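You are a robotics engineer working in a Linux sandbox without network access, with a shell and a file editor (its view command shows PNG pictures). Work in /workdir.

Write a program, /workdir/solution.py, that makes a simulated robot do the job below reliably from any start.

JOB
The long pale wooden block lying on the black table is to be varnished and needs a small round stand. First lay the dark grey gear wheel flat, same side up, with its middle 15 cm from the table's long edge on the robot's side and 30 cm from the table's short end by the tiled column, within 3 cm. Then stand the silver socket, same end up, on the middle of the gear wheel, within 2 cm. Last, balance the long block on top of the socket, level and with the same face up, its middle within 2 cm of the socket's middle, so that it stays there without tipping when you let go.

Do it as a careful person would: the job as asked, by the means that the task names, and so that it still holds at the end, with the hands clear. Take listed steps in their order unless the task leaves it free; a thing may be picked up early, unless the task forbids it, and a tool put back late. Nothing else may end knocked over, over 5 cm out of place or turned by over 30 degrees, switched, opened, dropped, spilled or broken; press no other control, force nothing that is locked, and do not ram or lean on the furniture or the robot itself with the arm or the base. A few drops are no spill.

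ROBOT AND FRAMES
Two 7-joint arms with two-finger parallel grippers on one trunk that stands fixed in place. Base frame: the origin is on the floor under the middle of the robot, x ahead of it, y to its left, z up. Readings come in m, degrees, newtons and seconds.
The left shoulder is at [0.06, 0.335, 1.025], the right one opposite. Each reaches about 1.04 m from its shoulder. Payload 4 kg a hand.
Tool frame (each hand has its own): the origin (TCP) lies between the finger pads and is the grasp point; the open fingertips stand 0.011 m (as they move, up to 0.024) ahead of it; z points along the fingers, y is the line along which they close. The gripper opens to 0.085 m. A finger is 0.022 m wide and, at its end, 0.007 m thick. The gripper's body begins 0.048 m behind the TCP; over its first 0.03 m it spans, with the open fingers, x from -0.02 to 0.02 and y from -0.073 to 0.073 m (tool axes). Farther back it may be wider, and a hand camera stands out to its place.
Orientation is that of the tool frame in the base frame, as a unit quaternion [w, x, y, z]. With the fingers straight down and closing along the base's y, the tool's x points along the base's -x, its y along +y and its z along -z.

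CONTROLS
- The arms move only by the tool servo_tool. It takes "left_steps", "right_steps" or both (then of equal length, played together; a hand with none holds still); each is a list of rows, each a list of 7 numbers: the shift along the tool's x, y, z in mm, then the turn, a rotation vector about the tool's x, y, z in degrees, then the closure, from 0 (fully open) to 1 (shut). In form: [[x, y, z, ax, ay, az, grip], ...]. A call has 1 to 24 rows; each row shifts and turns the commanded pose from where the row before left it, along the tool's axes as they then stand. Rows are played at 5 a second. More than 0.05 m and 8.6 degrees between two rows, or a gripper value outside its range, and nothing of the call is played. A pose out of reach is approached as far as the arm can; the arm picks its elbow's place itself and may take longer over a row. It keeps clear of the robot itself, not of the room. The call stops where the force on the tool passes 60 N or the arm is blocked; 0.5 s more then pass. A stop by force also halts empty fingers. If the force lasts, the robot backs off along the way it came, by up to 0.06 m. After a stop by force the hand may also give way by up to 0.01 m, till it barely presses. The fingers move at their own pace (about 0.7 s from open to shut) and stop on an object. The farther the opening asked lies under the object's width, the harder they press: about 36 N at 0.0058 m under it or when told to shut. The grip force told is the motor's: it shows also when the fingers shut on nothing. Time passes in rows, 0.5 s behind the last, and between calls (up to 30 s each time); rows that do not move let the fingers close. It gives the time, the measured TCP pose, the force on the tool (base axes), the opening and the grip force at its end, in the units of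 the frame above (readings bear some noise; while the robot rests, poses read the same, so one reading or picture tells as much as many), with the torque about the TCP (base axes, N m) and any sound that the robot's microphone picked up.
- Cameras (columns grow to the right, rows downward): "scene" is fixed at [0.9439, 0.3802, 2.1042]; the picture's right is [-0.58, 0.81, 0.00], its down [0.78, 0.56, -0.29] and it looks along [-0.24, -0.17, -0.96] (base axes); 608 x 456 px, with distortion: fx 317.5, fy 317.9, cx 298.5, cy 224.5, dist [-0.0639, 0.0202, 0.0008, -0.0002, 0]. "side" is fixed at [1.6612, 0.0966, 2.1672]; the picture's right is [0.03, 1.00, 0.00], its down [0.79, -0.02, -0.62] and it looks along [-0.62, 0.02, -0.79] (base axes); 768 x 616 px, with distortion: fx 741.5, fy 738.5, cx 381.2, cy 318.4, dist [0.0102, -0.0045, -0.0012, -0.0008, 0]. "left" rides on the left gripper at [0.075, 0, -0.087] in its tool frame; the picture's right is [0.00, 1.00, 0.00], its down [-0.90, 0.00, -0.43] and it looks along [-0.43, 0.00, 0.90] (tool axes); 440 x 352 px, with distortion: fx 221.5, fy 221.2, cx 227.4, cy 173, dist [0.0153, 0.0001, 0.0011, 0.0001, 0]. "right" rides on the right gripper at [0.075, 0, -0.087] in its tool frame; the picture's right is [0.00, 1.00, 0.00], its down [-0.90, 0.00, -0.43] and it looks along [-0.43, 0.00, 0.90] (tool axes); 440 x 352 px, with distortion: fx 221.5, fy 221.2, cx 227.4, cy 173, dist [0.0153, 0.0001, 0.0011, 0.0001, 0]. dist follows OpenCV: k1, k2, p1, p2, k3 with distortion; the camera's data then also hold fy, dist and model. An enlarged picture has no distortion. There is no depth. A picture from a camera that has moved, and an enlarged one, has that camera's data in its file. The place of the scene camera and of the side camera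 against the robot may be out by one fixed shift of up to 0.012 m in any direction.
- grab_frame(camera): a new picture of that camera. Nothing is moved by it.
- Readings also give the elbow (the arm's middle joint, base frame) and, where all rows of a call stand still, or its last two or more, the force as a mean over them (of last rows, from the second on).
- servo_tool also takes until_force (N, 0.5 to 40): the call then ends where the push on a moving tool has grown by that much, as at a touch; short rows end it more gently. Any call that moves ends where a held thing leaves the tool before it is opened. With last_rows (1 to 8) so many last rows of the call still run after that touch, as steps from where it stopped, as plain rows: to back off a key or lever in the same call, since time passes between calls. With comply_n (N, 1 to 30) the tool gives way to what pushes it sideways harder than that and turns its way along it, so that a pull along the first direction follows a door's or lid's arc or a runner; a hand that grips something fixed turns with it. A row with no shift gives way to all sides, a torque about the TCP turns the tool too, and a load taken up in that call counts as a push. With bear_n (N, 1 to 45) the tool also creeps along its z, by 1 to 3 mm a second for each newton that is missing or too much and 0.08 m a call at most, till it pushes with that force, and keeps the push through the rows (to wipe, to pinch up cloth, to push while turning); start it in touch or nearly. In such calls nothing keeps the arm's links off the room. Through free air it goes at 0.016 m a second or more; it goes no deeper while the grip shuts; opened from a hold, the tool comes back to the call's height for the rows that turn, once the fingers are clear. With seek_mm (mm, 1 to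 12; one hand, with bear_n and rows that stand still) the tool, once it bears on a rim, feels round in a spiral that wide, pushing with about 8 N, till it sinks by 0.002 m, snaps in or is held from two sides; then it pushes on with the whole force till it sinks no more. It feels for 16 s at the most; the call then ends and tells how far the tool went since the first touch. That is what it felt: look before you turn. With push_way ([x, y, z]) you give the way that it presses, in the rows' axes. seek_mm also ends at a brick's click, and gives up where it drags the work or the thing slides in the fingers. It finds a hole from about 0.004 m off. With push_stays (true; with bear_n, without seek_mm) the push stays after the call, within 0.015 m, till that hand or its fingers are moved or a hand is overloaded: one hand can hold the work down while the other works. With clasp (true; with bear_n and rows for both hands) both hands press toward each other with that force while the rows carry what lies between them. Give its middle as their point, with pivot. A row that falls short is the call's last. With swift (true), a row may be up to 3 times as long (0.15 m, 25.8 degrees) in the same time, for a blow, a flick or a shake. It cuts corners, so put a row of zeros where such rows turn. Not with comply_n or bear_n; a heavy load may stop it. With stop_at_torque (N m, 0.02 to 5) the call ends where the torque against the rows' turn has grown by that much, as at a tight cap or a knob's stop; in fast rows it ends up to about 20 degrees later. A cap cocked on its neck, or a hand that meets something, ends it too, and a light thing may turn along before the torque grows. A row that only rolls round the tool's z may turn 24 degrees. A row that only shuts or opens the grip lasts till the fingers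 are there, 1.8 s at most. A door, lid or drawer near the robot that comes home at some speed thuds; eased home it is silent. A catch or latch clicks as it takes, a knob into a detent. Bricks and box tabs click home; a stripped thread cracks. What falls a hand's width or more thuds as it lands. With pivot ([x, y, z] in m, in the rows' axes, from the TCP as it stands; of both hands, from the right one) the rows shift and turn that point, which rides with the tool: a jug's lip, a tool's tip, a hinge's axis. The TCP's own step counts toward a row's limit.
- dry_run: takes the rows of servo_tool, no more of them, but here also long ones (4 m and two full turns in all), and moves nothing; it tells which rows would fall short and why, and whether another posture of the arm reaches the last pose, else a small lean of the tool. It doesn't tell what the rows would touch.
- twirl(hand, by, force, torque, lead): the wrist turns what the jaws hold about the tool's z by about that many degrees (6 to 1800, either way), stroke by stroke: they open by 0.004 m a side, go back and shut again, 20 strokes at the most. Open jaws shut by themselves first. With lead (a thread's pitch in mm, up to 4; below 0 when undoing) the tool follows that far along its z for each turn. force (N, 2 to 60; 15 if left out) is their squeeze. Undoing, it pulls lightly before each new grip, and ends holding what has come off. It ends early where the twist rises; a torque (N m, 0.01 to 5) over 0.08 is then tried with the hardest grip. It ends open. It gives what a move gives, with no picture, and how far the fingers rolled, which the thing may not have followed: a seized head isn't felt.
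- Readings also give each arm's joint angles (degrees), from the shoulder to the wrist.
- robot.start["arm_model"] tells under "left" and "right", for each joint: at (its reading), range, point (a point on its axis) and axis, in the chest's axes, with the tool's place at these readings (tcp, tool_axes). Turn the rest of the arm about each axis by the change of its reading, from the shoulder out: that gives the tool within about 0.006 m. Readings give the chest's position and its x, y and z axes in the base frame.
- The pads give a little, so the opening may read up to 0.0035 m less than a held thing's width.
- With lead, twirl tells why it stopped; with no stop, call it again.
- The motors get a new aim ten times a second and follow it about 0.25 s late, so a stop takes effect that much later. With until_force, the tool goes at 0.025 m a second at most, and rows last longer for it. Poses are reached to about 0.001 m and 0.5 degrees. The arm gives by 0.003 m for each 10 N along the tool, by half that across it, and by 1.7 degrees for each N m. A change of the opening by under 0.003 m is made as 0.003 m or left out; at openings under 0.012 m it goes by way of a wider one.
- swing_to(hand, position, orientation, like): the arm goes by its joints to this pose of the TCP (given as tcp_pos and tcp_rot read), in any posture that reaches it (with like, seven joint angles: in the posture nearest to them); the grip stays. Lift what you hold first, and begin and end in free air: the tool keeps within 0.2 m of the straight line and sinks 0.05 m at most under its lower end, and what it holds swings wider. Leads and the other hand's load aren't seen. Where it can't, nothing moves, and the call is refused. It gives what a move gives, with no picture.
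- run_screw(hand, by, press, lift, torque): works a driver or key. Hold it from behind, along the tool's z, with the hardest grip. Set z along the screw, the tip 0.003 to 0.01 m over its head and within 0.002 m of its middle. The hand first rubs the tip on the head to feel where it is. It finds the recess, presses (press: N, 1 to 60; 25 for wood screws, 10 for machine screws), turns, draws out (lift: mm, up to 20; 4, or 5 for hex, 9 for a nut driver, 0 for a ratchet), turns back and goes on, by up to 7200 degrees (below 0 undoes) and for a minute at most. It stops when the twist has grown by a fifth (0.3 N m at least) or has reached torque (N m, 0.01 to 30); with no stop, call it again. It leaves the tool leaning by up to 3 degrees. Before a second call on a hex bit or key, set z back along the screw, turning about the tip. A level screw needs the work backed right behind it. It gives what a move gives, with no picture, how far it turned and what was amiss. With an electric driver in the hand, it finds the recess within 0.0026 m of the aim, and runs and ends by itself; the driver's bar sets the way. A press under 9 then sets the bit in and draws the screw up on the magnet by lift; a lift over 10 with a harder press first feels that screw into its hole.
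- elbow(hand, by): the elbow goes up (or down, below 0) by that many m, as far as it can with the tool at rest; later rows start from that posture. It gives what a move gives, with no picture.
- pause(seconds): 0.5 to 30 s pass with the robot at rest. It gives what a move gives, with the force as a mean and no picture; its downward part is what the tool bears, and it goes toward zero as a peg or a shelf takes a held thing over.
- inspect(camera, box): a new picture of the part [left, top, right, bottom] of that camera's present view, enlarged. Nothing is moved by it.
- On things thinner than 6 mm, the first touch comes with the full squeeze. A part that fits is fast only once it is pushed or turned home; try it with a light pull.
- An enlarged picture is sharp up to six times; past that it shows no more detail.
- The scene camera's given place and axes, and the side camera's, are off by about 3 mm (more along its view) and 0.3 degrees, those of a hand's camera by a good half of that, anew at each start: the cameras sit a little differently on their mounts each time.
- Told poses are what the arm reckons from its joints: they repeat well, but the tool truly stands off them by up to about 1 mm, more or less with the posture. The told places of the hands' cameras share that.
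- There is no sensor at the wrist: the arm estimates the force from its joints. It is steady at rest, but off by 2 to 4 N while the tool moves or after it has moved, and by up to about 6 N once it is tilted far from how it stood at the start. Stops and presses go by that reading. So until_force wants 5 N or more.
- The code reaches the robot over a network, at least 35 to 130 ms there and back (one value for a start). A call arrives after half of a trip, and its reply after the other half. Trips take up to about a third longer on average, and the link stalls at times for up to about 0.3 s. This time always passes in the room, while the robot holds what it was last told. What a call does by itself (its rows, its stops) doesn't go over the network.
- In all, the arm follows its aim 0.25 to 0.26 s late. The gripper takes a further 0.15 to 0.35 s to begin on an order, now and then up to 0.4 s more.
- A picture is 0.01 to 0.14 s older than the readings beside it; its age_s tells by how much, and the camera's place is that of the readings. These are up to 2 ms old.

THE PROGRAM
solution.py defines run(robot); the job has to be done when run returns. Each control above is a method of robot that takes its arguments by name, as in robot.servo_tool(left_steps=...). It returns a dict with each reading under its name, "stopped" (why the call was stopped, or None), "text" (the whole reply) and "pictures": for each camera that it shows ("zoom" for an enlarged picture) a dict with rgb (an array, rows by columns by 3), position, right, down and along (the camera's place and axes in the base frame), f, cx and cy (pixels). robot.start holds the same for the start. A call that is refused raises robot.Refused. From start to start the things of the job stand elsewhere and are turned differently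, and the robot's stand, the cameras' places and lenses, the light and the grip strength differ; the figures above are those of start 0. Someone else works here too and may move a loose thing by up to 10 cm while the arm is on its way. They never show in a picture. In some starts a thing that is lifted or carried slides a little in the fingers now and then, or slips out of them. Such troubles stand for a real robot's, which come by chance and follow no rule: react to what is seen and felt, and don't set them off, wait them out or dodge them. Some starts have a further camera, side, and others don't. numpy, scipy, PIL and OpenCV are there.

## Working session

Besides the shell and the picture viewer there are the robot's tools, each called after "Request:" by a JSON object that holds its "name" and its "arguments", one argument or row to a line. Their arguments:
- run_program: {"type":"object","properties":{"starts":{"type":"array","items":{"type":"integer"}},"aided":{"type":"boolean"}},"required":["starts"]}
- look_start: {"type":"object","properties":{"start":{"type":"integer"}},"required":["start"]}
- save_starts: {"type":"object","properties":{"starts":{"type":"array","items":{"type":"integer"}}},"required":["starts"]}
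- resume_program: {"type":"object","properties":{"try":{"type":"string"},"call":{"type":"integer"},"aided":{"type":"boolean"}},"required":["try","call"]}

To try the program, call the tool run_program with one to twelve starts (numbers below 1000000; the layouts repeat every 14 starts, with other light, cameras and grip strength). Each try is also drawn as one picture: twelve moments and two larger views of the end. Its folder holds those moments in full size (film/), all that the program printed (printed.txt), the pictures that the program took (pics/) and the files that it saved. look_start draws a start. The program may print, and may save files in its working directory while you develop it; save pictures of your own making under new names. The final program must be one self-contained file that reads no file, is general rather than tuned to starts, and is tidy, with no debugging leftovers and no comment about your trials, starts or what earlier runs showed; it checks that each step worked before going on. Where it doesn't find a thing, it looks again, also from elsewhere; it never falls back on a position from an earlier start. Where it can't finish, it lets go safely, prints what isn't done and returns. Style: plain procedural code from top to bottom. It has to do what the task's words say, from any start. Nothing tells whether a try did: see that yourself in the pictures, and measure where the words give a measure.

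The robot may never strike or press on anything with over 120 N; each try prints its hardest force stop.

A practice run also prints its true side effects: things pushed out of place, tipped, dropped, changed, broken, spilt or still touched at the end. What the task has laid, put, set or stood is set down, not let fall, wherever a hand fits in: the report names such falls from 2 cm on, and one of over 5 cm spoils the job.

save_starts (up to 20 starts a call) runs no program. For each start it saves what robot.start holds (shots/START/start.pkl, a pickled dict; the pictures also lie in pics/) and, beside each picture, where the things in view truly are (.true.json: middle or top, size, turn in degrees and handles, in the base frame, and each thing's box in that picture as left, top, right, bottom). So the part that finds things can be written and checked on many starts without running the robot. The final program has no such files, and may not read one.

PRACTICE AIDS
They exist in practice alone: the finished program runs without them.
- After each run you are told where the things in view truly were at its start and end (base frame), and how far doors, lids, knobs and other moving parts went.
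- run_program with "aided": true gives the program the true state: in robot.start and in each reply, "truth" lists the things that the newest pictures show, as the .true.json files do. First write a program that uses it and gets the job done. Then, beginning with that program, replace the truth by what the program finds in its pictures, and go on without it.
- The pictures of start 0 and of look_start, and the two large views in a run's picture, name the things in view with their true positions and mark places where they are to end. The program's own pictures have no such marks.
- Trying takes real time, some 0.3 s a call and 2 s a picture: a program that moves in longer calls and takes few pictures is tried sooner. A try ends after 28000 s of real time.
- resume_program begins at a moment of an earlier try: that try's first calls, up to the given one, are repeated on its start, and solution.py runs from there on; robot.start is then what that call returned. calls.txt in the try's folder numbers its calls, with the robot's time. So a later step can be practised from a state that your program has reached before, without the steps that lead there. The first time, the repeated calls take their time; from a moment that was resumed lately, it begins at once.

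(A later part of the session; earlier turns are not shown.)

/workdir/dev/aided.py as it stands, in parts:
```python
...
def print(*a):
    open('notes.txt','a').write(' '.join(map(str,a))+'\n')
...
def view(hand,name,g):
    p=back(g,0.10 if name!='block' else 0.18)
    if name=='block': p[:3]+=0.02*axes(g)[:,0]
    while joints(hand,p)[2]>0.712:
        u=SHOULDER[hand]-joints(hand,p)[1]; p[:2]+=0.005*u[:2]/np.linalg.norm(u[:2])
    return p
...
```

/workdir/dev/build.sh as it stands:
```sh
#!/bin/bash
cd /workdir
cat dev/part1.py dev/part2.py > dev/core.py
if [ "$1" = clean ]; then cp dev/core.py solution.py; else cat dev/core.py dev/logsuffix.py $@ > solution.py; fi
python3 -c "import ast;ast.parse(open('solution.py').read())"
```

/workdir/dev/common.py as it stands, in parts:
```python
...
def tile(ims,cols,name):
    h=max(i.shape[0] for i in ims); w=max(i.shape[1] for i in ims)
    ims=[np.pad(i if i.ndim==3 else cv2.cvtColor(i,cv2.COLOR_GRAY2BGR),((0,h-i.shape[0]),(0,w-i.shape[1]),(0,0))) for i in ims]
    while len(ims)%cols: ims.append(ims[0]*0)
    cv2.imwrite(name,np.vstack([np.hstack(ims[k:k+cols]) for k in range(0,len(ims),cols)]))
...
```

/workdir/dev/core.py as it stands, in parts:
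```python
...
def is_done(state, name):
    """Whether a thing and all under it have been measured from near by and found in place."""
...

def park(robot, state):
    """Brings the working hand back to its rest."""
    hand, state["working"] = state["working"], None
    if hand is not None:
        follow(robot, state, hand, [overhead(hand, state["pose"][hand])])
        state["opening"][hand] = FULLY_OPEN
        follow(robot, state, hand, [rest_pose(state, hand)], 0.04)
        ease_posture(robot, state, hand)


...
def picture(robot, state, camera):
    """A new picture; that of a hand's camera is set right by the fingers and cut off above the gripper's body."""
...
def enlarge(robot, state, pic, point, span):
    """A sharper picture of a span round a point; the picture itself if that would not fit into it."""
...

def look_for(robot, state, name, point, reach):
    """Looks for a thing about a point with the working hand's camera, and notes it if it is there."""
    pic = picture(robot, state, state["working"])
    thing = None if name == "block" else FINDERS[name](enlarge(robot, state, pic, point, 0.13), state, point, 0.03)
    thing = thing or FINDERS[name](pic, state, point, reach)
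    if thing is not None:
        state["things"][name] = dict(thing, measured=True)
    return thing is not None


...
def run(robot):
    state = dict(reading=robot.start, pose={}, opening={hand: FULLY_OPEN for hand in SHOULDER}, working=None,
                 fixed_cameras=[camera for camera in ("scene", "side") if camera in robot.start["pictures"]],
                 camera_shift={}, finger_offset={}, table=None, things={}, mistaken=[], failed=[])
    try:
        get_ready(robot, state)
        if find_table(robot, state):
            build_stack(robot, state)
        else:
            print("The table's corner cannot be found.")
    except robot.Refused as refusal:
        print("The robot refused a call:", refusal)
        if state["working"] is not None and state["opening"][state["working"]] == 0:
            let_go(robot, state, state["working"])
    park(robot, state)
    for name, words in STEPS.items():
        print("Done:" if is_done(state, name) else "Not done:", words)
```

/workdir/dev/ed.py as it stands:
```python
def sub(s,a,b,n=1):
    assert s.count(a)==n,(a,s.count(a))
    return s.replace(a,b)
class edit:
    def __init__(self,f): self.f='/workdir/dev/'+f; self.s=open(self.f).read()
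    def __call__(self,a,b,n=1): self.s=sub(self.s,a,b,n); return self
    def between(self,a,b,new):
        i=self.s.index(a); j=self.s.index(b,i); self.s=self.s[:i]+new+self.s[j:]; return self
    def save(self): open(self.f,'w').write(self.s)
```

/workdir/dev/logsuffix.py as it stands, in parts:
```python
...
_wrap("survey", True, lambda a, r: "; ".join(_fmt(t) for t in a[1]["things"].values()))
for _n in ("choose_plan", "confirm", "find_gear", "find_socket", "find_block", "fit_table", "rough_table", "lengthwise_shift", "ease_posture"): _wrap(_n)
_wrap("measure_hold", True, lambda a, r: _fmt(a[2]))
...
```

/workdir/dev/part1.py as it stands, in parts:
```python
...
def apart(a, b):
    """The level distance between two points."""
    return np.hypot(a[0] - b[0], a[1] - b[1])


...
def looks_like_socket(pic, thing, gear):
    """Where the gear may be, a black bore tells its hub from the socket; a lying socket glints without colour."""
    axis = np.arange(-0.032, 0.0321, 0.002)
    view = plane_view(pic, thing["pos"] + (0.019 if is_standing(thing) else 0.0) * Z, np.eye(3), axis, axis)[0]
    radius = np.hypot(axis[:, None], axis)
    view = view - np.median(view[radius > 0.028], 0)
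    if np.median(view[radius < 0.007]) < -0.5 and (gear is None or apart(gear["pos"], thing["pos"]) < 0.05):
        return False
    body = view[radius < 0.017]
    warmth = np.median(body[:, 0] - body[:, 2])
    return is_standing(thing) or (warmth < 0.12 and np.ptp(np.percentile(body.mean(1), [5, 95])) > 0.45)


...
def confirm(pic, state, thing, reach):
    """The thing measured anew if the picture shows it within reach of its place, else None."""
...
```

View /workdir/dev/out/s124.png

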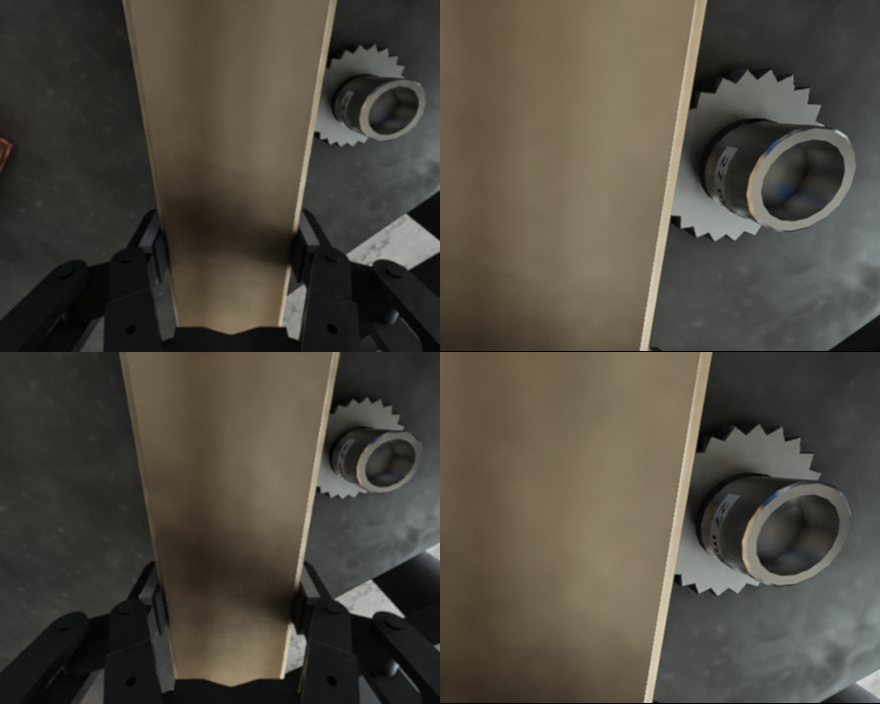

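```bash
cd /workdir/dev; python3 - <<'E'
from ed import *
e=edit('part1.py')
e('''    if np.median(view[radius < 0.007]) < -0.5 and (gear is None or apart(gear["pos"], thing["pos"]) < 0.05):
        return False
''','''    in_doubt = thing["outline"] + thing["details"] < 1.8 and (gear is None or apart(gear["pos"], thing["pos"]) < 0.05)
    if in_doubt and np.median(view[radius < 0.007]) < -0.5:
        return False
''')
e.save()
e=edit('part2.py')
e('''def look_for(robot, state, name, point, reach):''','''def align_cameras(robot, state):
    """Sets the fixed cameras right by the gear at its place, which a hand's camera has just measured."""
    gear = state["things"]["gear"]
    for camera in state["fixed_cameras"]:
        seen = confirm(enlarge(robot, state, picture(robot, state, camera), gear["pos"], 0.3), state, gear, 0.045)
        if seen is not None:
            state["camera_shift"][camera] = state["camera_shift"].get(camera, 0.0) + gear["pos"] - seen["pos"]
            state["aligned"] = True


def look_for(robot, state, name, point, reach):''')
e('''    park(robot, state)
    things, pics = state["things"], {}
''','''    park(robot, state)
    if is_done(state, "gear") and not state["aligned"]:
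        align_cameras(robot, state)
    things, pics = state["things"], {}
''')
e('camera_shift={}, finger_offset={}, table=None,','camera_shift={}, aligned=False, finger_offset={}, table=None,')
e.save()
E
sed -i 's/"lengthwise_shift", "ease_posture"): _wrap(_n)/"lengthwise_shift"): _wrap(_n)\n_wrap("align_cameras", True, lambda a, r: " ".join(k + _fmt(v + np.zeros(3)) for k, v in a[1]["camera_shift"].items()))/' logsuffix.py
cat > exp3.py <<'E'


def _run(robot):
    def show(tag,r): print(tag, r['time_s'], r['right_tcp_pos'], 'w',r['right_grip_width'],'gf',r['right_grasp_force'],'F',r['right_wrist_force'],r['stopped'])
    show('start',robot.start)
    show('lift',robot.servo_tool(right_steps=[[0,0,-10,0,0,0,1]]*2))
    for k in range(3): show('pause',robot.pause(seconds=1.0)); robot.grab_frame(camera='right')
    for k in range(6): show('move',robot.servo_tool(right_steps=[[0,-10,0,0,0,0,1]]*2)); robot.grab_frame(camera='right')
E
./build.sh; cat core.py logsuffix.py exp3.py > ../solution.py
```

```text
(no output)
```

Request:
{"name": "resume_program", "arguments": {
  "try": "014_start133",
  "call": 47
}}

```text
start 133: the program ran to its end; ended at 79 s after 19 calls; force stops 0; side effects: none; picture: runs/015_start133/film.png
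truly, at the start (base frame, m): gear wheel middle [0.635, -0.345, 0.811], turned 55.0 degrees; far black table top top [0.748, 0.165, 0.8], turned 0.0 degrees; socket middle [0.785, -0.134, 0.819], turned 76.0 degrees; wooden block middle [0.662, 0.099, 0.825], turned 88.0 degrees
truly, at the end (base frame, m): gear wheel middle [0.66, -0.294, 0.811], turned 28.0 degrees; far black table top top [0.748, 0.165, 0.8], turned 0.0 degrees; socket middle [0.785, -0.134, 0.819], turned 76.0 degrees; wooden block middle [0.662, 0.099, 0.825], turned 88.0 degrees; sanding block middle [0.88, 0.16, 0.817], turned 90.0 degrees; radiator hose box middle [0.63, -0.14, 0.425], turned 90.0 degrees
start 65.9 [0.6596, -0.2895, 0.8184] w 0.0799 gf 19.3 F [1.3, 1.7, 0.2] None
lift 67.3 [0.6599, -0.2897, 0.838] w 0.0686 gf 1.7 F [-0.1, -0.4, -0.4] stopped in row 2 (right hand): the held thing left the tool; the commanded pose is now the measured one
pause 68.9 [0.6632, -0.287, 0.8502] w 0.0 gf 16.3 F [-0.3, 1.8, 15.0] None
pause 70.7 [0.6632, -0.287, 0.8502] w 0.0 gf 16.5 F [-0.3, 1.9, 15.1] None
pause 72.3 [0.6632, -0.287, 0.8502] w 0.0 gf 16.5 F [-0.3, 1.8, 15.0] None
move 73.4 [0.6633, -0.287, 0.8504] w 0.0 gf 16.5 F [-0.9, -0.1, 0.8] stopped in row 1 (right hand): the held thing left the tool; the commanded pose is now the measured one
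move 74.5 [0.6631, -0.2669, 0.8492] w 0.0 gf 16.1 F [-0.5, -0.7, 0.8] None
move 75.6 [0.6633, -0.2466, 0.8496] w 0.0 gf 16.5 F [0.1, -0.4, 3.1] None
move 76.6 [0.6636, -0.227, 0.8497] w 0.0 gf 16.1 F [-0.2, -0.1, 1.4] None
move 77.7 [0.6638, -0.2068, 0.8507] w 0.0 gf 16.1 F [0.0, 0.5, -0.1] None
move 78.8 [0.663, -0.1866, 0.8503] w 0.0 gf 16.5 F [-0.3, -1.3, 2.9] None
```

```bash
cd /workdir; ls runs/015_start133/pics; ls runs/004_start0; head -c 1500 runs/004_start0/printed.txt; grep -il "grasp_force" -r runs --include=*.txt --include=*.json | head
```

```text
061_right.json
061_right.png
063_right.json
063_right.png
066_right.json
066_right.png
068_right.json
068_right.png
070_right.json
070_right.png
072_right.json
072_right.png
074_right.json
074_right.png
077_right.json
077_right.png
079_right.json
079_right.png
calls.txt
film
film.png
log.json
notes.txt
pics
printed.txt
solution.py
runs/004_start3/log.json
runs/010_start90/notes.txt
runs/004_start11/log.json
runs/004_start12/log.json
runs/004_start5/log.json
runs/008_start84/notes.txt
runs/004_start9/log.json
runs/004_start1/log.json
runs/004_start8/log.json
runs/003_start4/log.json
```

```bash
cd /workdir/dev; python3 - <<'E'
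from common import *
R='/workdir/runs/014_start133/pics/'
import os
fs=sorted(f for f in os.listdir(R) if f.endswith('right.png'))
print(fs)
R2='/workdir/runs/015_start133/pics/'
f2=sorted(f for f in os.listdir(R2) if f.endswith('right.png'))
tile([cv2.resize(cv2.imread(R+f),None,fx=1.4,fy=1.4) for f in [fs[4],fs[7]]]+[cv2.resize(cv2.imread(R2+f),None,fx=1.4,fy=1.4) for f in f2[-9:-7]],2,'out/s133.png')
E
```

```text
['000_right.png', '018_right.png', '027_right.png', '031_right.png', '033_right.png', '048_right.png', '052_right.png', '054_right.png', '069_right.png', '073_right.png', '075_right.png', '090_right.png', '094_right.png', '096_right.png', '111_right.png', '120_right.png', '123_right.png', '127_right.png', '131_right.png', '133_right.png', '141_right.png', '174_right.png']
```

View /workdir/dev/out/s133.png

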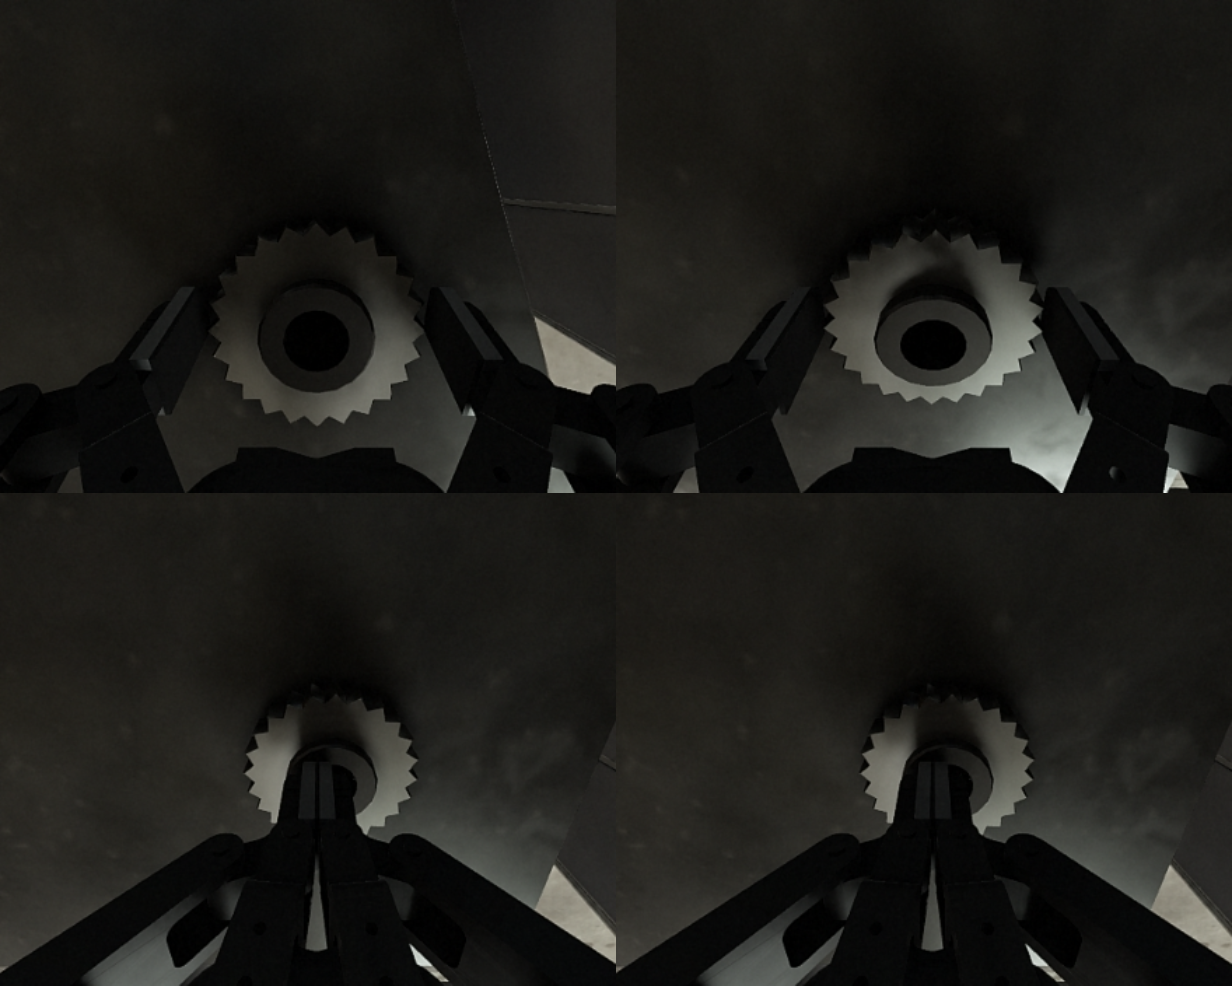

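```bash
cd /workdir && cat dev/build.sh && wc -l dev/part1.py dev/part2.py && cat dev/part1.py
```

```text
#!/bin/bash
cd /workdir
cat dev/part1.py dev/part2.py > dev/core.py
if [ "$1" = clean ]; then cp dev/core.py solution.py; else cat dev/core.py dev/logsuffix.py $@ > solution.py; fi
python3 -c "import ast;ast.parse(open('solution.py').read())"
  450 dev/part1.py
  849 dev/part2.py
 1299 total
"""Lays the gear wheel at its place, stands the socket on it and balances the long block on top.

A thing is a dict with its name, its middle (pos) and its axes (rot) in the base frame.
A tool pose is [x, y, z, heading, tilt]: the fingers always close along a level line, and with a
positive tilt they point ahead along the heading, with the hand's camera on top.
"""
import cv2
import numpy as np
from scipy.ndimage import map_coordinates
from scipy.spatial.transform import Rotation

X, Y, Z = np.eye(3)
TABLE_Z, TABLE_DEPTH, TABLE_LENGTH = 0.80, 0.525, 1.19
SIZE = {"gear": np.array([0.079, 0.079, 0.026]), "socket": np.array([0.039, 0.039, 0.038]),
        "block": np.array([0.250, 0.060, 0.050]), "sander": np.array([0.112, 0.068, 0.035])}
ON_ITS_SIDE = np.array([[0.0, 0, 1], [0, 1, 0], [-1, 0, 0]])

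STEPS = {"gear": "the gear wheel laid at its place", "socket": "the socket stood on the gear wheel",
         "block": "the long block balanced on the socket"}
GEAR_SPOT = (0.15, 0.30)
SUPPORT = {"socket": "gear", "block": "socket"}
FOOT_IN_STACK = {"gear": 0.0, "socket": 0.026, "block": 0.064}
TOLERANCE = {"gear": 0.018, "socket": 0.010, "block": 0.010}


# ---------------------------------------------------------------- geometry

def turn(degrees, axis=Z):
    return Rotation.from_rotvec(np.radians(degrees) * axis).as_matrix()


def heading_of(way):
    return np.degrees(np.arctan2(way[1], way[0]))


def apart(a, b):
    """The level distance between two points."""
    return np.hypot(a[0] - b[0], a[1] - b[1])


def is_upright(thing):
    return thing["rot"][2, 2] > np.cos(np.radians(8))


def is_standing(thing):
    return thing["rot"][2, 2] > 0.7


def inside_table(table, points):
    """How far points lie inside the table's edges."""
    x, y, _ = np.moveaxis((points - table["corner"]) @ table["rot"], -1, 0)
    return np.minimum(np.minimum(x, TABLE_DEPTH - x), np.minimum(y, TABLE_LENGTH - y))


def on_table(table, x, y):
    """The point x from the long edge on the robot's side and y from the end by the column."""
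    return table["corner"] + table["rot"] @ [x, y, 0]


# ---------------------------------------------------------------- pictures

def project(pic, points):
    """Pixel positions of base-frame points; points behind the camera land far outside."""
    rays = points - pic["position"]
    depth = rays @ pic["along"]
    x = np.clip(rays @ pic["right"] / np.maximum(depth, 0.01), -2, 2)
    y = np.clip(rays @ pic["down"] / np.maximum(depth, 0.01), -2, 2)
    if pic.get("dist") is not None:
        k1, k2, p1, p2, k3 = pic["dist"]
        r2 = np.minimum(x * x + y * y, 2)
        gain = 1 + r2 * (k1 + r2 * (k2 + r2 * k3))
        x, y = (x * gain + 2 * p1 * x * y + p2 * (r2 + 2 * x * x),
                y * gain + p1 * (r2 + 2 * y * y) + 2 * p2 * x * y)
    pixels = np.stack([pic["f"] * x + pic["cx"], pic.get("fy", pic["f"]) * y + pic["cy"]], -1)
    return np.where((depth > 0.01)[..., None], pixels, -1e4)


def in_picture(pic, pixels):
    height, width = pic["rgb"].shape[:2]
    return ((pixels > 2) & (pixels < [width - 3, height - 3])).all(-1)


def pixel_size(pic, point):
    return max((point - pic["position"]) @ pic["along"], 0.03) / pic["f"]


def shades(pic, blur):
    """The picture on a logarithmic scale, so that dark and bright edges weigh alike."""
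    return np.log(cv2.GaussianBlur(pic["rgb"].astype(np.float32), (0, 0), blur) + 12)


def plane_view(pic, origin, rot, xs, ys):
    """The picture laid onto a grid along the first two axes of rot, and the cells that it covers."""
    grid = origin + xs[:, None, None] * rot[:, 0] + ys[None, :, None] * rot[:, 1]
    pixels = project(pic, grid).astype(np.float32)
    seen = in_picture(pic, pixels)
    blur = max(0.5, 0.5 * (xs[1] - xs[0]) / pixel_size(pic, grid[seen].mean(0) if seen.any() else origin))
    return cv2.remap(shades(pic, blur), pixels[..., 0], pixels[..., 1], cv2.INTER_LINEAR), seen


def edge_field(view, seen):
    """Edge directions as doubled angles, clear edges counting about 1 and grain about 0."""
    grey = cv2.GaussianBlur(view.mean(-1), (0, 0), 0.6)
    slope = cv2.Sobel(grey, cv2.CV_32F, 1, 0) + 1j * cv2.Sobel(grey, cv2.CV_32F, 0, 1)
    seen = cv2.erode(seen.astype(np.uint8), np.ones((5, 5), np.uint8)) > 0
    grain = np.median(np.abs(slope[seen])) if seen.any() else 1.0
    return (slope ** 2 / (np.abs(slope) ** 2 + (2 * grain + 0.01) ** 2) * seen).astype(np.complex64)


def peak(positions, scores):
    """The middle of the highest hump."""
    near = np.abs(positions - positions[np.argmax(scores)]) < 3.5 * (positions[1] - positions[0])
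    weights = (np.maximum(scores - 0.6 * scores.max(), 0) + 1e-12) * near
    return float(positions @ weights / weights.sum())


def finger_offset(pic, place, rot):
    """The sideways shift of a hand's camera after which the open fingers stand evenly about the tool."""
    cell = 0.0004
    view, seen = plane_view(pic, place + 0.011 * rot[:, 0], rot[:, [2, 1]],
                            np.arange(-0.032, 0.012, cell), np.arange(-170, 171) * cell)
    field = edge_field(view, seen)
    mirrored = field[:, ::-1]
    shifts = np.arange(-20, 21)
    likeness = np.array([(np.roll(field, -k, 1)[:, 260:320] * np.roll(mirrored, k, 1)[:, 260:320]).real.mean()
                         for k in shifts])
    return -peak(shifts * cell, likeness)


# ---------------------------------------------------------------- finding the table

def step_across(view, seen, axis):
    """How much darker and how much less blue the view gets along an axis, over four cells."""
    change = np.roll(view, 2, axis) - np.roll(view, -2, axis)
    valid = np.roll(seen, 2, axis) & np.roll(seen, -2, axis)
    np.moveaxis(valid, axis, 0)[[0, 1, -2, -1]] = False
    return change.mean(-1) * valid, (change[..., 2] - change[..., 1]) * valid, valid


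def rough_table(pic):
    """Where a dark rectangle of the table's size lies best on the edges in a wide picture."""
    cell = 0.006
    xs, ys = np.arange(-0.35, 0.90, cell), np.arange(-1.0, 1.4, cell)
    deep, long = round(TABLE_DEPTH / cell), round(TABLE_LENGTH / cell)
    origin = np.array([0.5, 0.0, TABLE_Z])
    best_score, best = -np.inf, None
    for yaw in range(-25, 26):
        view, seen = plane_view(pic, origin, turn(yaw), xs, ys)
        inward = step_across(view, seen, 0)[0]
        darker, bluer, _ = step_across(view, seen, 1)
        sides = np.cumsum(np.clip(inward, -0.4, 0.4)[:-deep] + np.clip(-inward, -0.1, 0.3)[deep:], 1)
        ends = np.cumsum(np.clip(darker + 3 * bluer, -0.4, 0.4)[:, :-long] + np.clip(-darker, -0.1, 0.3)[:, long:], 0)
        clutter = np.cumsum(np.cumsum(np.minimum(np.hypot(inward, darker), 0.5), 0), 1)
        clutter = clutter[deep - 4:-4] - clutter[4:4 - deep]
        score = (sides[:, long:] - sides[:, :-long] + 1.5 * (ends[deep:] - ends[:-deep])
                 - 0.02 * (clutter[:, deep:deep - long] - clutter[:, 4:4 - long]))
        i, j = np.unravel_index(np.argmax(score), score.shape)
        if score[i, j] > best_score:
            best_score, best = score[i, j], dict(corner=origin + turn(yaw) @ [xs[i], ys[j], 0], rot=turn(yaw))
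    return best


def fit_table(pic, table, cell, length, yaws):
    """Measures the long edge on the robot's side and the end by the column near a known place."""
    across = np.arange(-0.045, 0.045, cell)
    trials = []
    for yaw in yaws:
        view, seen = plane_view(pic, table["corner"], turn(yaw) @ table["rot"], across, np.arange(0, length, cell))
        rows = np.clip(step_across(view, seen, 0)[0], -0.6, 0.6).mean(1)
        trials.append((rows.max(), yaw, peak(across, rows)))
    contrast, yaw, x = max(trials)
    rot = turn(yaw) @ table["rot"]
    view, seen = plane_view(pic, table["corner"], rot, x + np.arange(0.004, 0.45 * length, cell), across)
    darker, bluer, valid = step_across(view, seen, 1)
    columns = np.clip(darker + 3 * bluer, -0.5, 0.5).sum(0) / np.maximum(valid.sum(0), 0.3 * len(valid))
    if min(contrast, columns.max()) < 0.08:
        return None
    return dict(corner=table["corner"] + rot @ [x, peak(across, columns), 0], rot=rot)


# ---------------------------------------------------------------- finding the things

def circle(radius, z, count):
    """Rows of a point on a circle and the direction of the circle there."""
    a = np.linspace(0, 2 * np.pi, count, endpoint=False)
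    return np.c_[radius * np.cos(a), radius * np.sin(a), np.full(count, z), -np.sin(a), np.cos(a), 0 * a]


def line(start, end, count):
    way = (end - start) / np.linalg.norm(end - start)
    return np.c_[start + np.outer((np.arange(count) + 0.5) / count, end - start), np.tile(way, (count, 1))]


def gear_edges():
    a = np.arange(49) * np.pi / 24
    radius = np.where(np.arange(49) % 2, 0.035, 0.0395)
    teeth = np.c_[radius * np.cos(a), radius * np.sin(a), np.full(49, 0.0052)]
    return (np.vstack([line(p, q, 2) for p, q in zip(teeth, teeth[1:])]),
            np.vstack([circle(0.0108, 0.013, 16), circle(0.0194, 0.0127, 16)]))


def socket_edges(eye, standing):
    mouth = circle(0.0146, 0.019, 40)
    if standing:
        return circle(0.019, 0.0188, 40), mouth
    outline = []
    for sign in (1, -1):
        rim = circle(0.0190, sign * 0.0183, 36)
        outline.append(rim if sign * eye[2] > 0.019 else rim[rim[:, :2] @ eye[:2] > 0])
        a = np.arctan2(eye[1], eye[0]) + sign * np.arccos(0.0194 / max(np.hypot(*eye[:2]), 0.02))
        x, y = 0.0194 * np.cos(a), 0.0194 * np.sin(a)
        outline.append(line(np.array([x, y, -0.017]), np.array([x, y, 0.017]), 16))
    return np.vstack(outline), mouth if eye[2] > 0.3 * np.linalg.norm(eye) else mouth[:0]


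def block_edges(eye):
    """The outline of the chamfered block, running round it always the same way."""
    signs = np.array([[x, y, z] for x in (1, -1) for y in (1, -1) for z in (1, -1)])
    corners = np.vstack([signs * (SIZE["block"] / 2 - 0.003 * (1 - axis)) for axis in (X, Y, Z)])
    rays = corners - eye
    flat = rays[:, :2] / np.maximum(-rays[:, 2:], 0.002)
    hull = corners[cv2.convexHull(flat.astype(np.float32), returnPoints=False)[:, 0]]
    sides = [line(p, q, int(np.linalg.norm(q - p) / 0.003))
             for p, q in zip(hull, np.roll(hull, -1, 0)) if np.linalg.norm(q - p) > 0.01]
    edges = np.vstack(sides)
    return edges[np.abs(edges[:, 3]) > 0.7], edges[np.abs(edges[:, 3]) <= 0.7]


def edges_of(thing, eye):
    """Points on the edges that show from the eye, their directions, and which of them are details.

    The details are the gear's hub, the socket's mouth and the block's ends.
    """
    eye = (eye - thing["pos"]) @ thing["rot"]
    if thing["name"] == "gear":
        outline, details = gear_edges()
    elif thing["name"] == "socket":
        outline, details = socket_edges(eye, is_standing(thing))
    else:
        outline, details = block_edges(eye)
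    edges = np.vstack([outline, details])
    return (thing["pos"] + edges[:, :3] @ thing["rot"].T, edges[:, 3:] @ thing["rot"].T,
            np.arange(len(edges)) >= len(outline))


def fit(pic, thing, shifts, turns, reach):
    """Moves a thing along the given shifts and about the given axes till its edges lie on the picture's.

    The result tells what share of its outline and of its details the picture bears out.
    """
    thing = dict(thing)
    size = pixel_size(pic, thing["pos"])
    blur = max(0.8, 0.0003 / size)
    logs = shades(pic, blur)
    wooden = thing["name"] == "block"
    grey = logs.mean(-1) + (2 * (logs[..., 0] - logs[..., 2]) if wooden else 0)
    for span in np.maximum(reach / size * np.array([1, 1, 0.7, 0.5, 0.3, 0.2, 0.1]), 2 * blur):
        points, ways, detail = edges_of(thing, pic["position"])
        shown = in_picture(pic, project(pic, points))
        if shown.sum() < 20:
            return dict(thing, outline=0.0, details=0.0, score=0.0)
        points, ways, detail = points[shown], ways[shown], detail[shown]
        pixels = project(pic, points)
        along = project(pic, points + 1e-4 * ways) - pixels
        along /= np.maximum(np.linalg.norm(along, axis=1, keepdims=True), 1e-9)
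        normal = along[:, ::-1] * [1, -1]
        offsets = np.arange(-span, span + 0.01, 0.25 * blur)
        probe = pixels[:, None] + offsets[:, None] * normal[:, None]
        across, lengthwise = [map_coordinates(grey, (probe - blur / 2 * way[:, None]).T[::-1], order=1, mode="nearest").T
                              - map_coordinates(grey, (probe + blur / 2 * way[:, None]).T[::-1], order=1, mode="nearest").T
                              for way in (normal, along)]
        strength = np.maximum((-across if wooden else np.abs(across)) - np.abs(lengthwise), 0)
        best = np.argmax(strength * np.exp(-0.7 * (offsets / span) ** 2), 1)
        miss, height = offsets[best], strength[np.arange(len(best)), best]
        weight = height ** 2 / (height ** 2 + (0.06 if wooden else 0.015) ** 2)
        motions = list(shifts) + [np.cross(way, points - thing["pos"]) / 0.03 for way in turns]
        jacobian = np.stack([((project(pic, points + 1e-5 * m) - pixels) * normal).sum(1) / 1e-5 for m in motions], 1)
        step = np.zeros(len(motions))
        for _ in range(4):
            trust = weight / (1 + ((miss - jacobian @ step) / (0.35 * span)) ** 2)
            step = np.linalg.solve(jacobian.T @ (trust[:, None] * jacobian) + 0.02 / size ** 2 * np.eye(len(step)),
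                                   jacobian.T @ (trust * miss))
        thing["pos"] = thing["pos"] + step[:len(shifts)] @ np.reshape(shifts, (-1, 3))
        spin = step[len(shifts):] @ np.reshape(turns, (-1, 3)) / 0.03
        thing["rot"] = Rotation.from_rotvec(spin).as_matrix() @ thing["rot"]
    borne = weight * (np.abs(miss - jacobian @ step) < max(0.6 * span, (0.002 if wooden else 0.0007) / size))
    return dict(thing, outline=borne[~detail].sum() / max((~detail).sum(), 20),
                details=borne[detail].sum() / max(detail.sum(), 10), score=borne.mean())


def slide(pic, guesses, reach):
    """Slides guesses of a round thing over the level about their place; returns the four best places."""
    cell, middle, eye = 0.001, guesses[0]["pos"], pic["position"]
    count, rim = int(reach / cell), 45
    axis = np.arange(-count - rim, count + rim + 1) * cell
    side = 2 * count + 1
    fields, totals = {}, np.zeros((len(guesses), side, side), np.float32)
    for guess, total in zip(guesses, totals):
        points, ways, _ = edges_of(guess, eye)
        top = round(points[:, 2].max(), 3)
        levels = np.round(top + 0.007 * np.round((points[:, 2] - top) / 0.007), 3)
        rays = points - eye
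        cells = np.round((eye + rays * ((levels - eye[2]) / rays[:, 2])[:, None] - middle)[:, :2] / cell)
        flat = ways - rays * (ways[:, 2] / rays[:, 2])[:, None]
        wanted = -np.exp(2j * np.arctan2(flat[:, 0], flat[:, 1])) / len(points)
        for level, (i, j), way in zip(levels, np.clip(cells, -rim, rim).astype(int) + rim, wanted.astype(np.complex64)):
            if level not in fields:
                field = edge_field(*plane_view(pic, np.r_[middle[:2], level], np.eye(3), axis, axis))
                fields[level] = field.real.copy(), field.imag.copy()
            total += way.real * fields[level][0][i:i + side, j:j + side]
            total += way.imag * fields[level][1][i:i + side, j:j + side]
    best, found = totals.max(0), []
    for _ in range(4):
        i, j = np.unravel_index(np.argmax(best), best.shape)
        found.append(dict(guesses[np.argmax(totals[:, i, j])], match=best[i, j],
                          pos=middle + [(i - count) * cell, (j - count) * cell, 0]))
        cv2.circle(best, (int(j), int(i)), 12, -1, -1)
    return found


def wood_colour(pic, table, middle, rot, axis, other):
    """A square grid, with how wooden and how much brighter than the table each cell is, leaving out another thing."""
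    view, seen = plane_view(pic, middle, rot, axis, axis)
    grid = middle + axis[:, None, None] * rot[:, 0] + axis[None, :, None] * rot[:, 1]
    inside = inside_table(table, grid)
    if (seen & (inside > 0)).sum() < 100:
        return grid, np.zeros(seen.shape), np.zeros(seen.shape)
    view = view - np.median(view[seen & (inside > 0)], 0)
    wood = np.clip((view[..., 0] - view[..., 2] - 0.05) / 0.12, 0, 1) * seen * (inside > -0.12)
    if other is not None:
        wood *= (np.abs((grid - other["pos"]) @ other["rot"])[..., :2] > SIZE[other["name"]][:2] / 2 + 0.01).any(-1)
    return grid, wood, view[..., 0]


def warm_patch(pic, table, name, middle, reach, other=None):
    """The place where a box of a thing's size covers the most wood colour."""
    cell = 0.005
    grid, wood, brighter = wood_colour(pic, table, middle, np.eye(3), np.arange(-reach - 0.15, reach + 0.15, cell), other)
    warm, inside = wood * (brighter > 0.1), inside_table(table, grid)
    stencil = np.stack(np.meshgrid(*[np.arange(-30, 31) * cell] * 2, indexing="ij"), -1)
    best = dict(match=-np.inf)
    for yaw in range(0, 180, 4):
        beyond = (np.abs(stencil @ turn(yaw)[:2, :2]) - SIZE[name][:2] / 2).max(-1)
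        box, band = beyond < 0, (beyond > 0) & (beyond < 0.02)
        score = cv2.filter2D(warm.astype(np.float32), -1, box / box.sum() - 0.3 * band / band.sum(),
                             borderType=cv2.BORDER_CONSTANT) * (inside > -0.03)
        i, j = np.unravel_index(np.argmax(score), score.shape)
        if score[i, j] > best["match"]:
            best = dict(name=name, pos=grid[i, j], rot=turn(yaw), match=score[i, j])
    return best


def looks_like_socket(pic, thing, gear):
    """Where the gear may be, a black bore tells its hub from the socket; a lying socket glints without colour."""
    axis = np.arange(-0.032, 0.0321, 0.002)
    view = plane_view(pic, thing["pos"] + (0.019 if is_standing(thing) else 0.0) * Z, np.eye(3), axis, axis)[0]
    radius = np.hypot(axis[:, None], axis)
    view = view - np.median(view[radius > 0.028], 0)
    in_doubt = thing["outline"] + thing["details"] < 1.8 and (gear is None or apart(gear["pos"], thing["pos"]) < 0.05)
    if in_doubt and np.median(view[radius < 0.007]) < -0.5:
        return False
    body = view[radius < 0.017]
    warmth = np.median(body[:, 0] - body[:, 2])
    return is_standing(thing) or (warmth < 0.12 and np.ptp(np.percentile(body.mean(1), [5, 95])) > 0.45)


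def convinces(pic, state, thing):
    if thing["name"] != "socket":
        return thing["outline"] > 0.6 or (thing["name"] == "gear" and thing["match"] > 0.6)
    if is_standing(thing):
        clear = thing["details"] > 0.3 and thing["outline"] + thing["details"] + 2 * thing["match"] > 2.2
    else:
        clear = thing["outline"] + thing["match"] > (1.0 if thing["pos"][2] < TABLE_Z + 0.03 else 1.15)
    return clear and looks_like_socket(pic, thing, state["things"].get("gear"))


def settle(pic, guess):
    """Fits a round thing that is nearly in place."""
    return fit(pic, guess, [X, Y], [] if guess["name"] == "socket" and is_standing(guess) else [Z], 0.002)


def confirm(pic, state, thing, reach):
    """The thing measured anew if the picture shows it within reach of its place, else None."""
    if thing["name"] == "block":
        seen = fit(pic, thing, [X, Y], [Z], reach)
    else:
        seen = settle(pic, slide(pic, [thing], reach)[0])
    return seen if convinces(pic, state, seen) and apart(seen["pos"], thing["pos"]) < reach else None


def find_gear(pic, state, middle, reach):
    place = np.r_[middle[:2], TABLE_Z + SIZE["gear"][2] / 2]
    for guess in slide(pic, [dict(name="gear", pos=place, rot=turn(a)) for a in (0, 3.75, 7.5, 11.25)], reach):
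        if guess["match"] > 0.25 and inside_table(state["table"], guess["pos"]) > -0.01:
            gear = settle(pic, guess)
            if convinces(pic, state, gear):
                return gear
    return None


def turn_mouth(pic, socket, earlier):
    """Decides which end of a lying socket is the open one."""
    both = [socket, dict(socket, rot=turn(180) @ socket["rot"])]
    eye = (pic["position"] - socket["pos"]) / np.linalg.norm(pic["position"] - socket["pos"])
    facing, away = sorted(both, key=lambda thing: -thing["rot"][:, 2] @ eye)
    if facing["rot"][:, 2] @ eye > 0.4:
        return facing if settle(pic, facing)["details"] > 0.5 else away
    return facing if earlier is None else max(both, key=lambda thing: thing["rot"][:, 2] @ earlier["rot"][:, 2])


def find_socket(pic, state, middle, reach):
    """Looks for the socket on the table and on the gear, first standing and then lying."""
    gear = state["things"].get("gear")
    levels = [(np.r_[middle[:2], TABLE_Z + 0.019], reach, False)]
    if gear is not None and apart(gear["pos"], middle) < 1.5 * reach:
        levels.append((gear["pos"] + 0.032 * Z, 0.03, True))
    for rots in ([np.eye(3)], [turn(a) @ ON_ITS_SIDE for a in range(0, 180, 12)]):
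        found = []
        for place, span, on_gear in levels:
            for guess in slide(pic, [dict(name="socket", pos=place, rot=rot) for rot in rots], span):
                over_gear = gear is not None and apart(guess["pos"], gear["pos"]) < 0.042
                if guess["match"] > 0.35 and over_gear == on_gear and inside_table(state["table"], guess["pos"]) > -0.01:
                    found.append(settle(pic, guess))
        found = [socket for socket in found if convinces(pic, state, socket)]
        if found:
            socket = max(found, key=lambda thing: thing["score"] + thing["match"])
            return socket if is_standing(socket) else turn_mouth(pic, socket, state["things"].get("socket"))
    return None


def find_block(pic, state, middle, reach):
    """Looks for the block; from near by it also tells whether it lies on the table, on the stack or aslant."""
    patch = warm_patch(pic, state["table"], "block", np.r_[middle[:2], TABLE_Z + 0.025], reach)
    if patch["match"] < 0.6:
        return None
    ray = (patch["pos"] - pic["position"]) / (patch["pos"][2] - pic["position"][2])
    guesses = [dict(patch, pos=patch["pos"] + foot * ray) for foot in (0.0, FOOT_IN_STACK["block"])]
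    block = fit(pic, guesses[0], [X, Y], [Z], 0.015)
    if pic["position"][2] < TABLE_Z + 0.6:
        guesses.append(dict(patch, pos=patch["pos"] + 0.03 * ray))
        block = max((fit(pic, guess, [X, Y, Z], [Z, guess["rot"][:, 1]], 0.02) for guess in guesses),
                    key=lambda thing: thing["outline"] + thing["details"])
        for guess in guesses[:2]:
            if is_upright(block) and abs(block["pos"][2] - 0.005 - guess["pos"][2]) < 0.015:
                level = dict(block, pos=np.r_[block["pos"][:2], guess["pos"][2]], rot=turn(heading_of(block["rot"][:, 0])))
                block = fit(pic, level, [X, Y], [Z], 0.012)
    return block if convinces(pic, state, block) and block["details"] > 0.3 else None


FINDERS = {"gear": find_gear, "socket": find_socket, "block": find_block}
```

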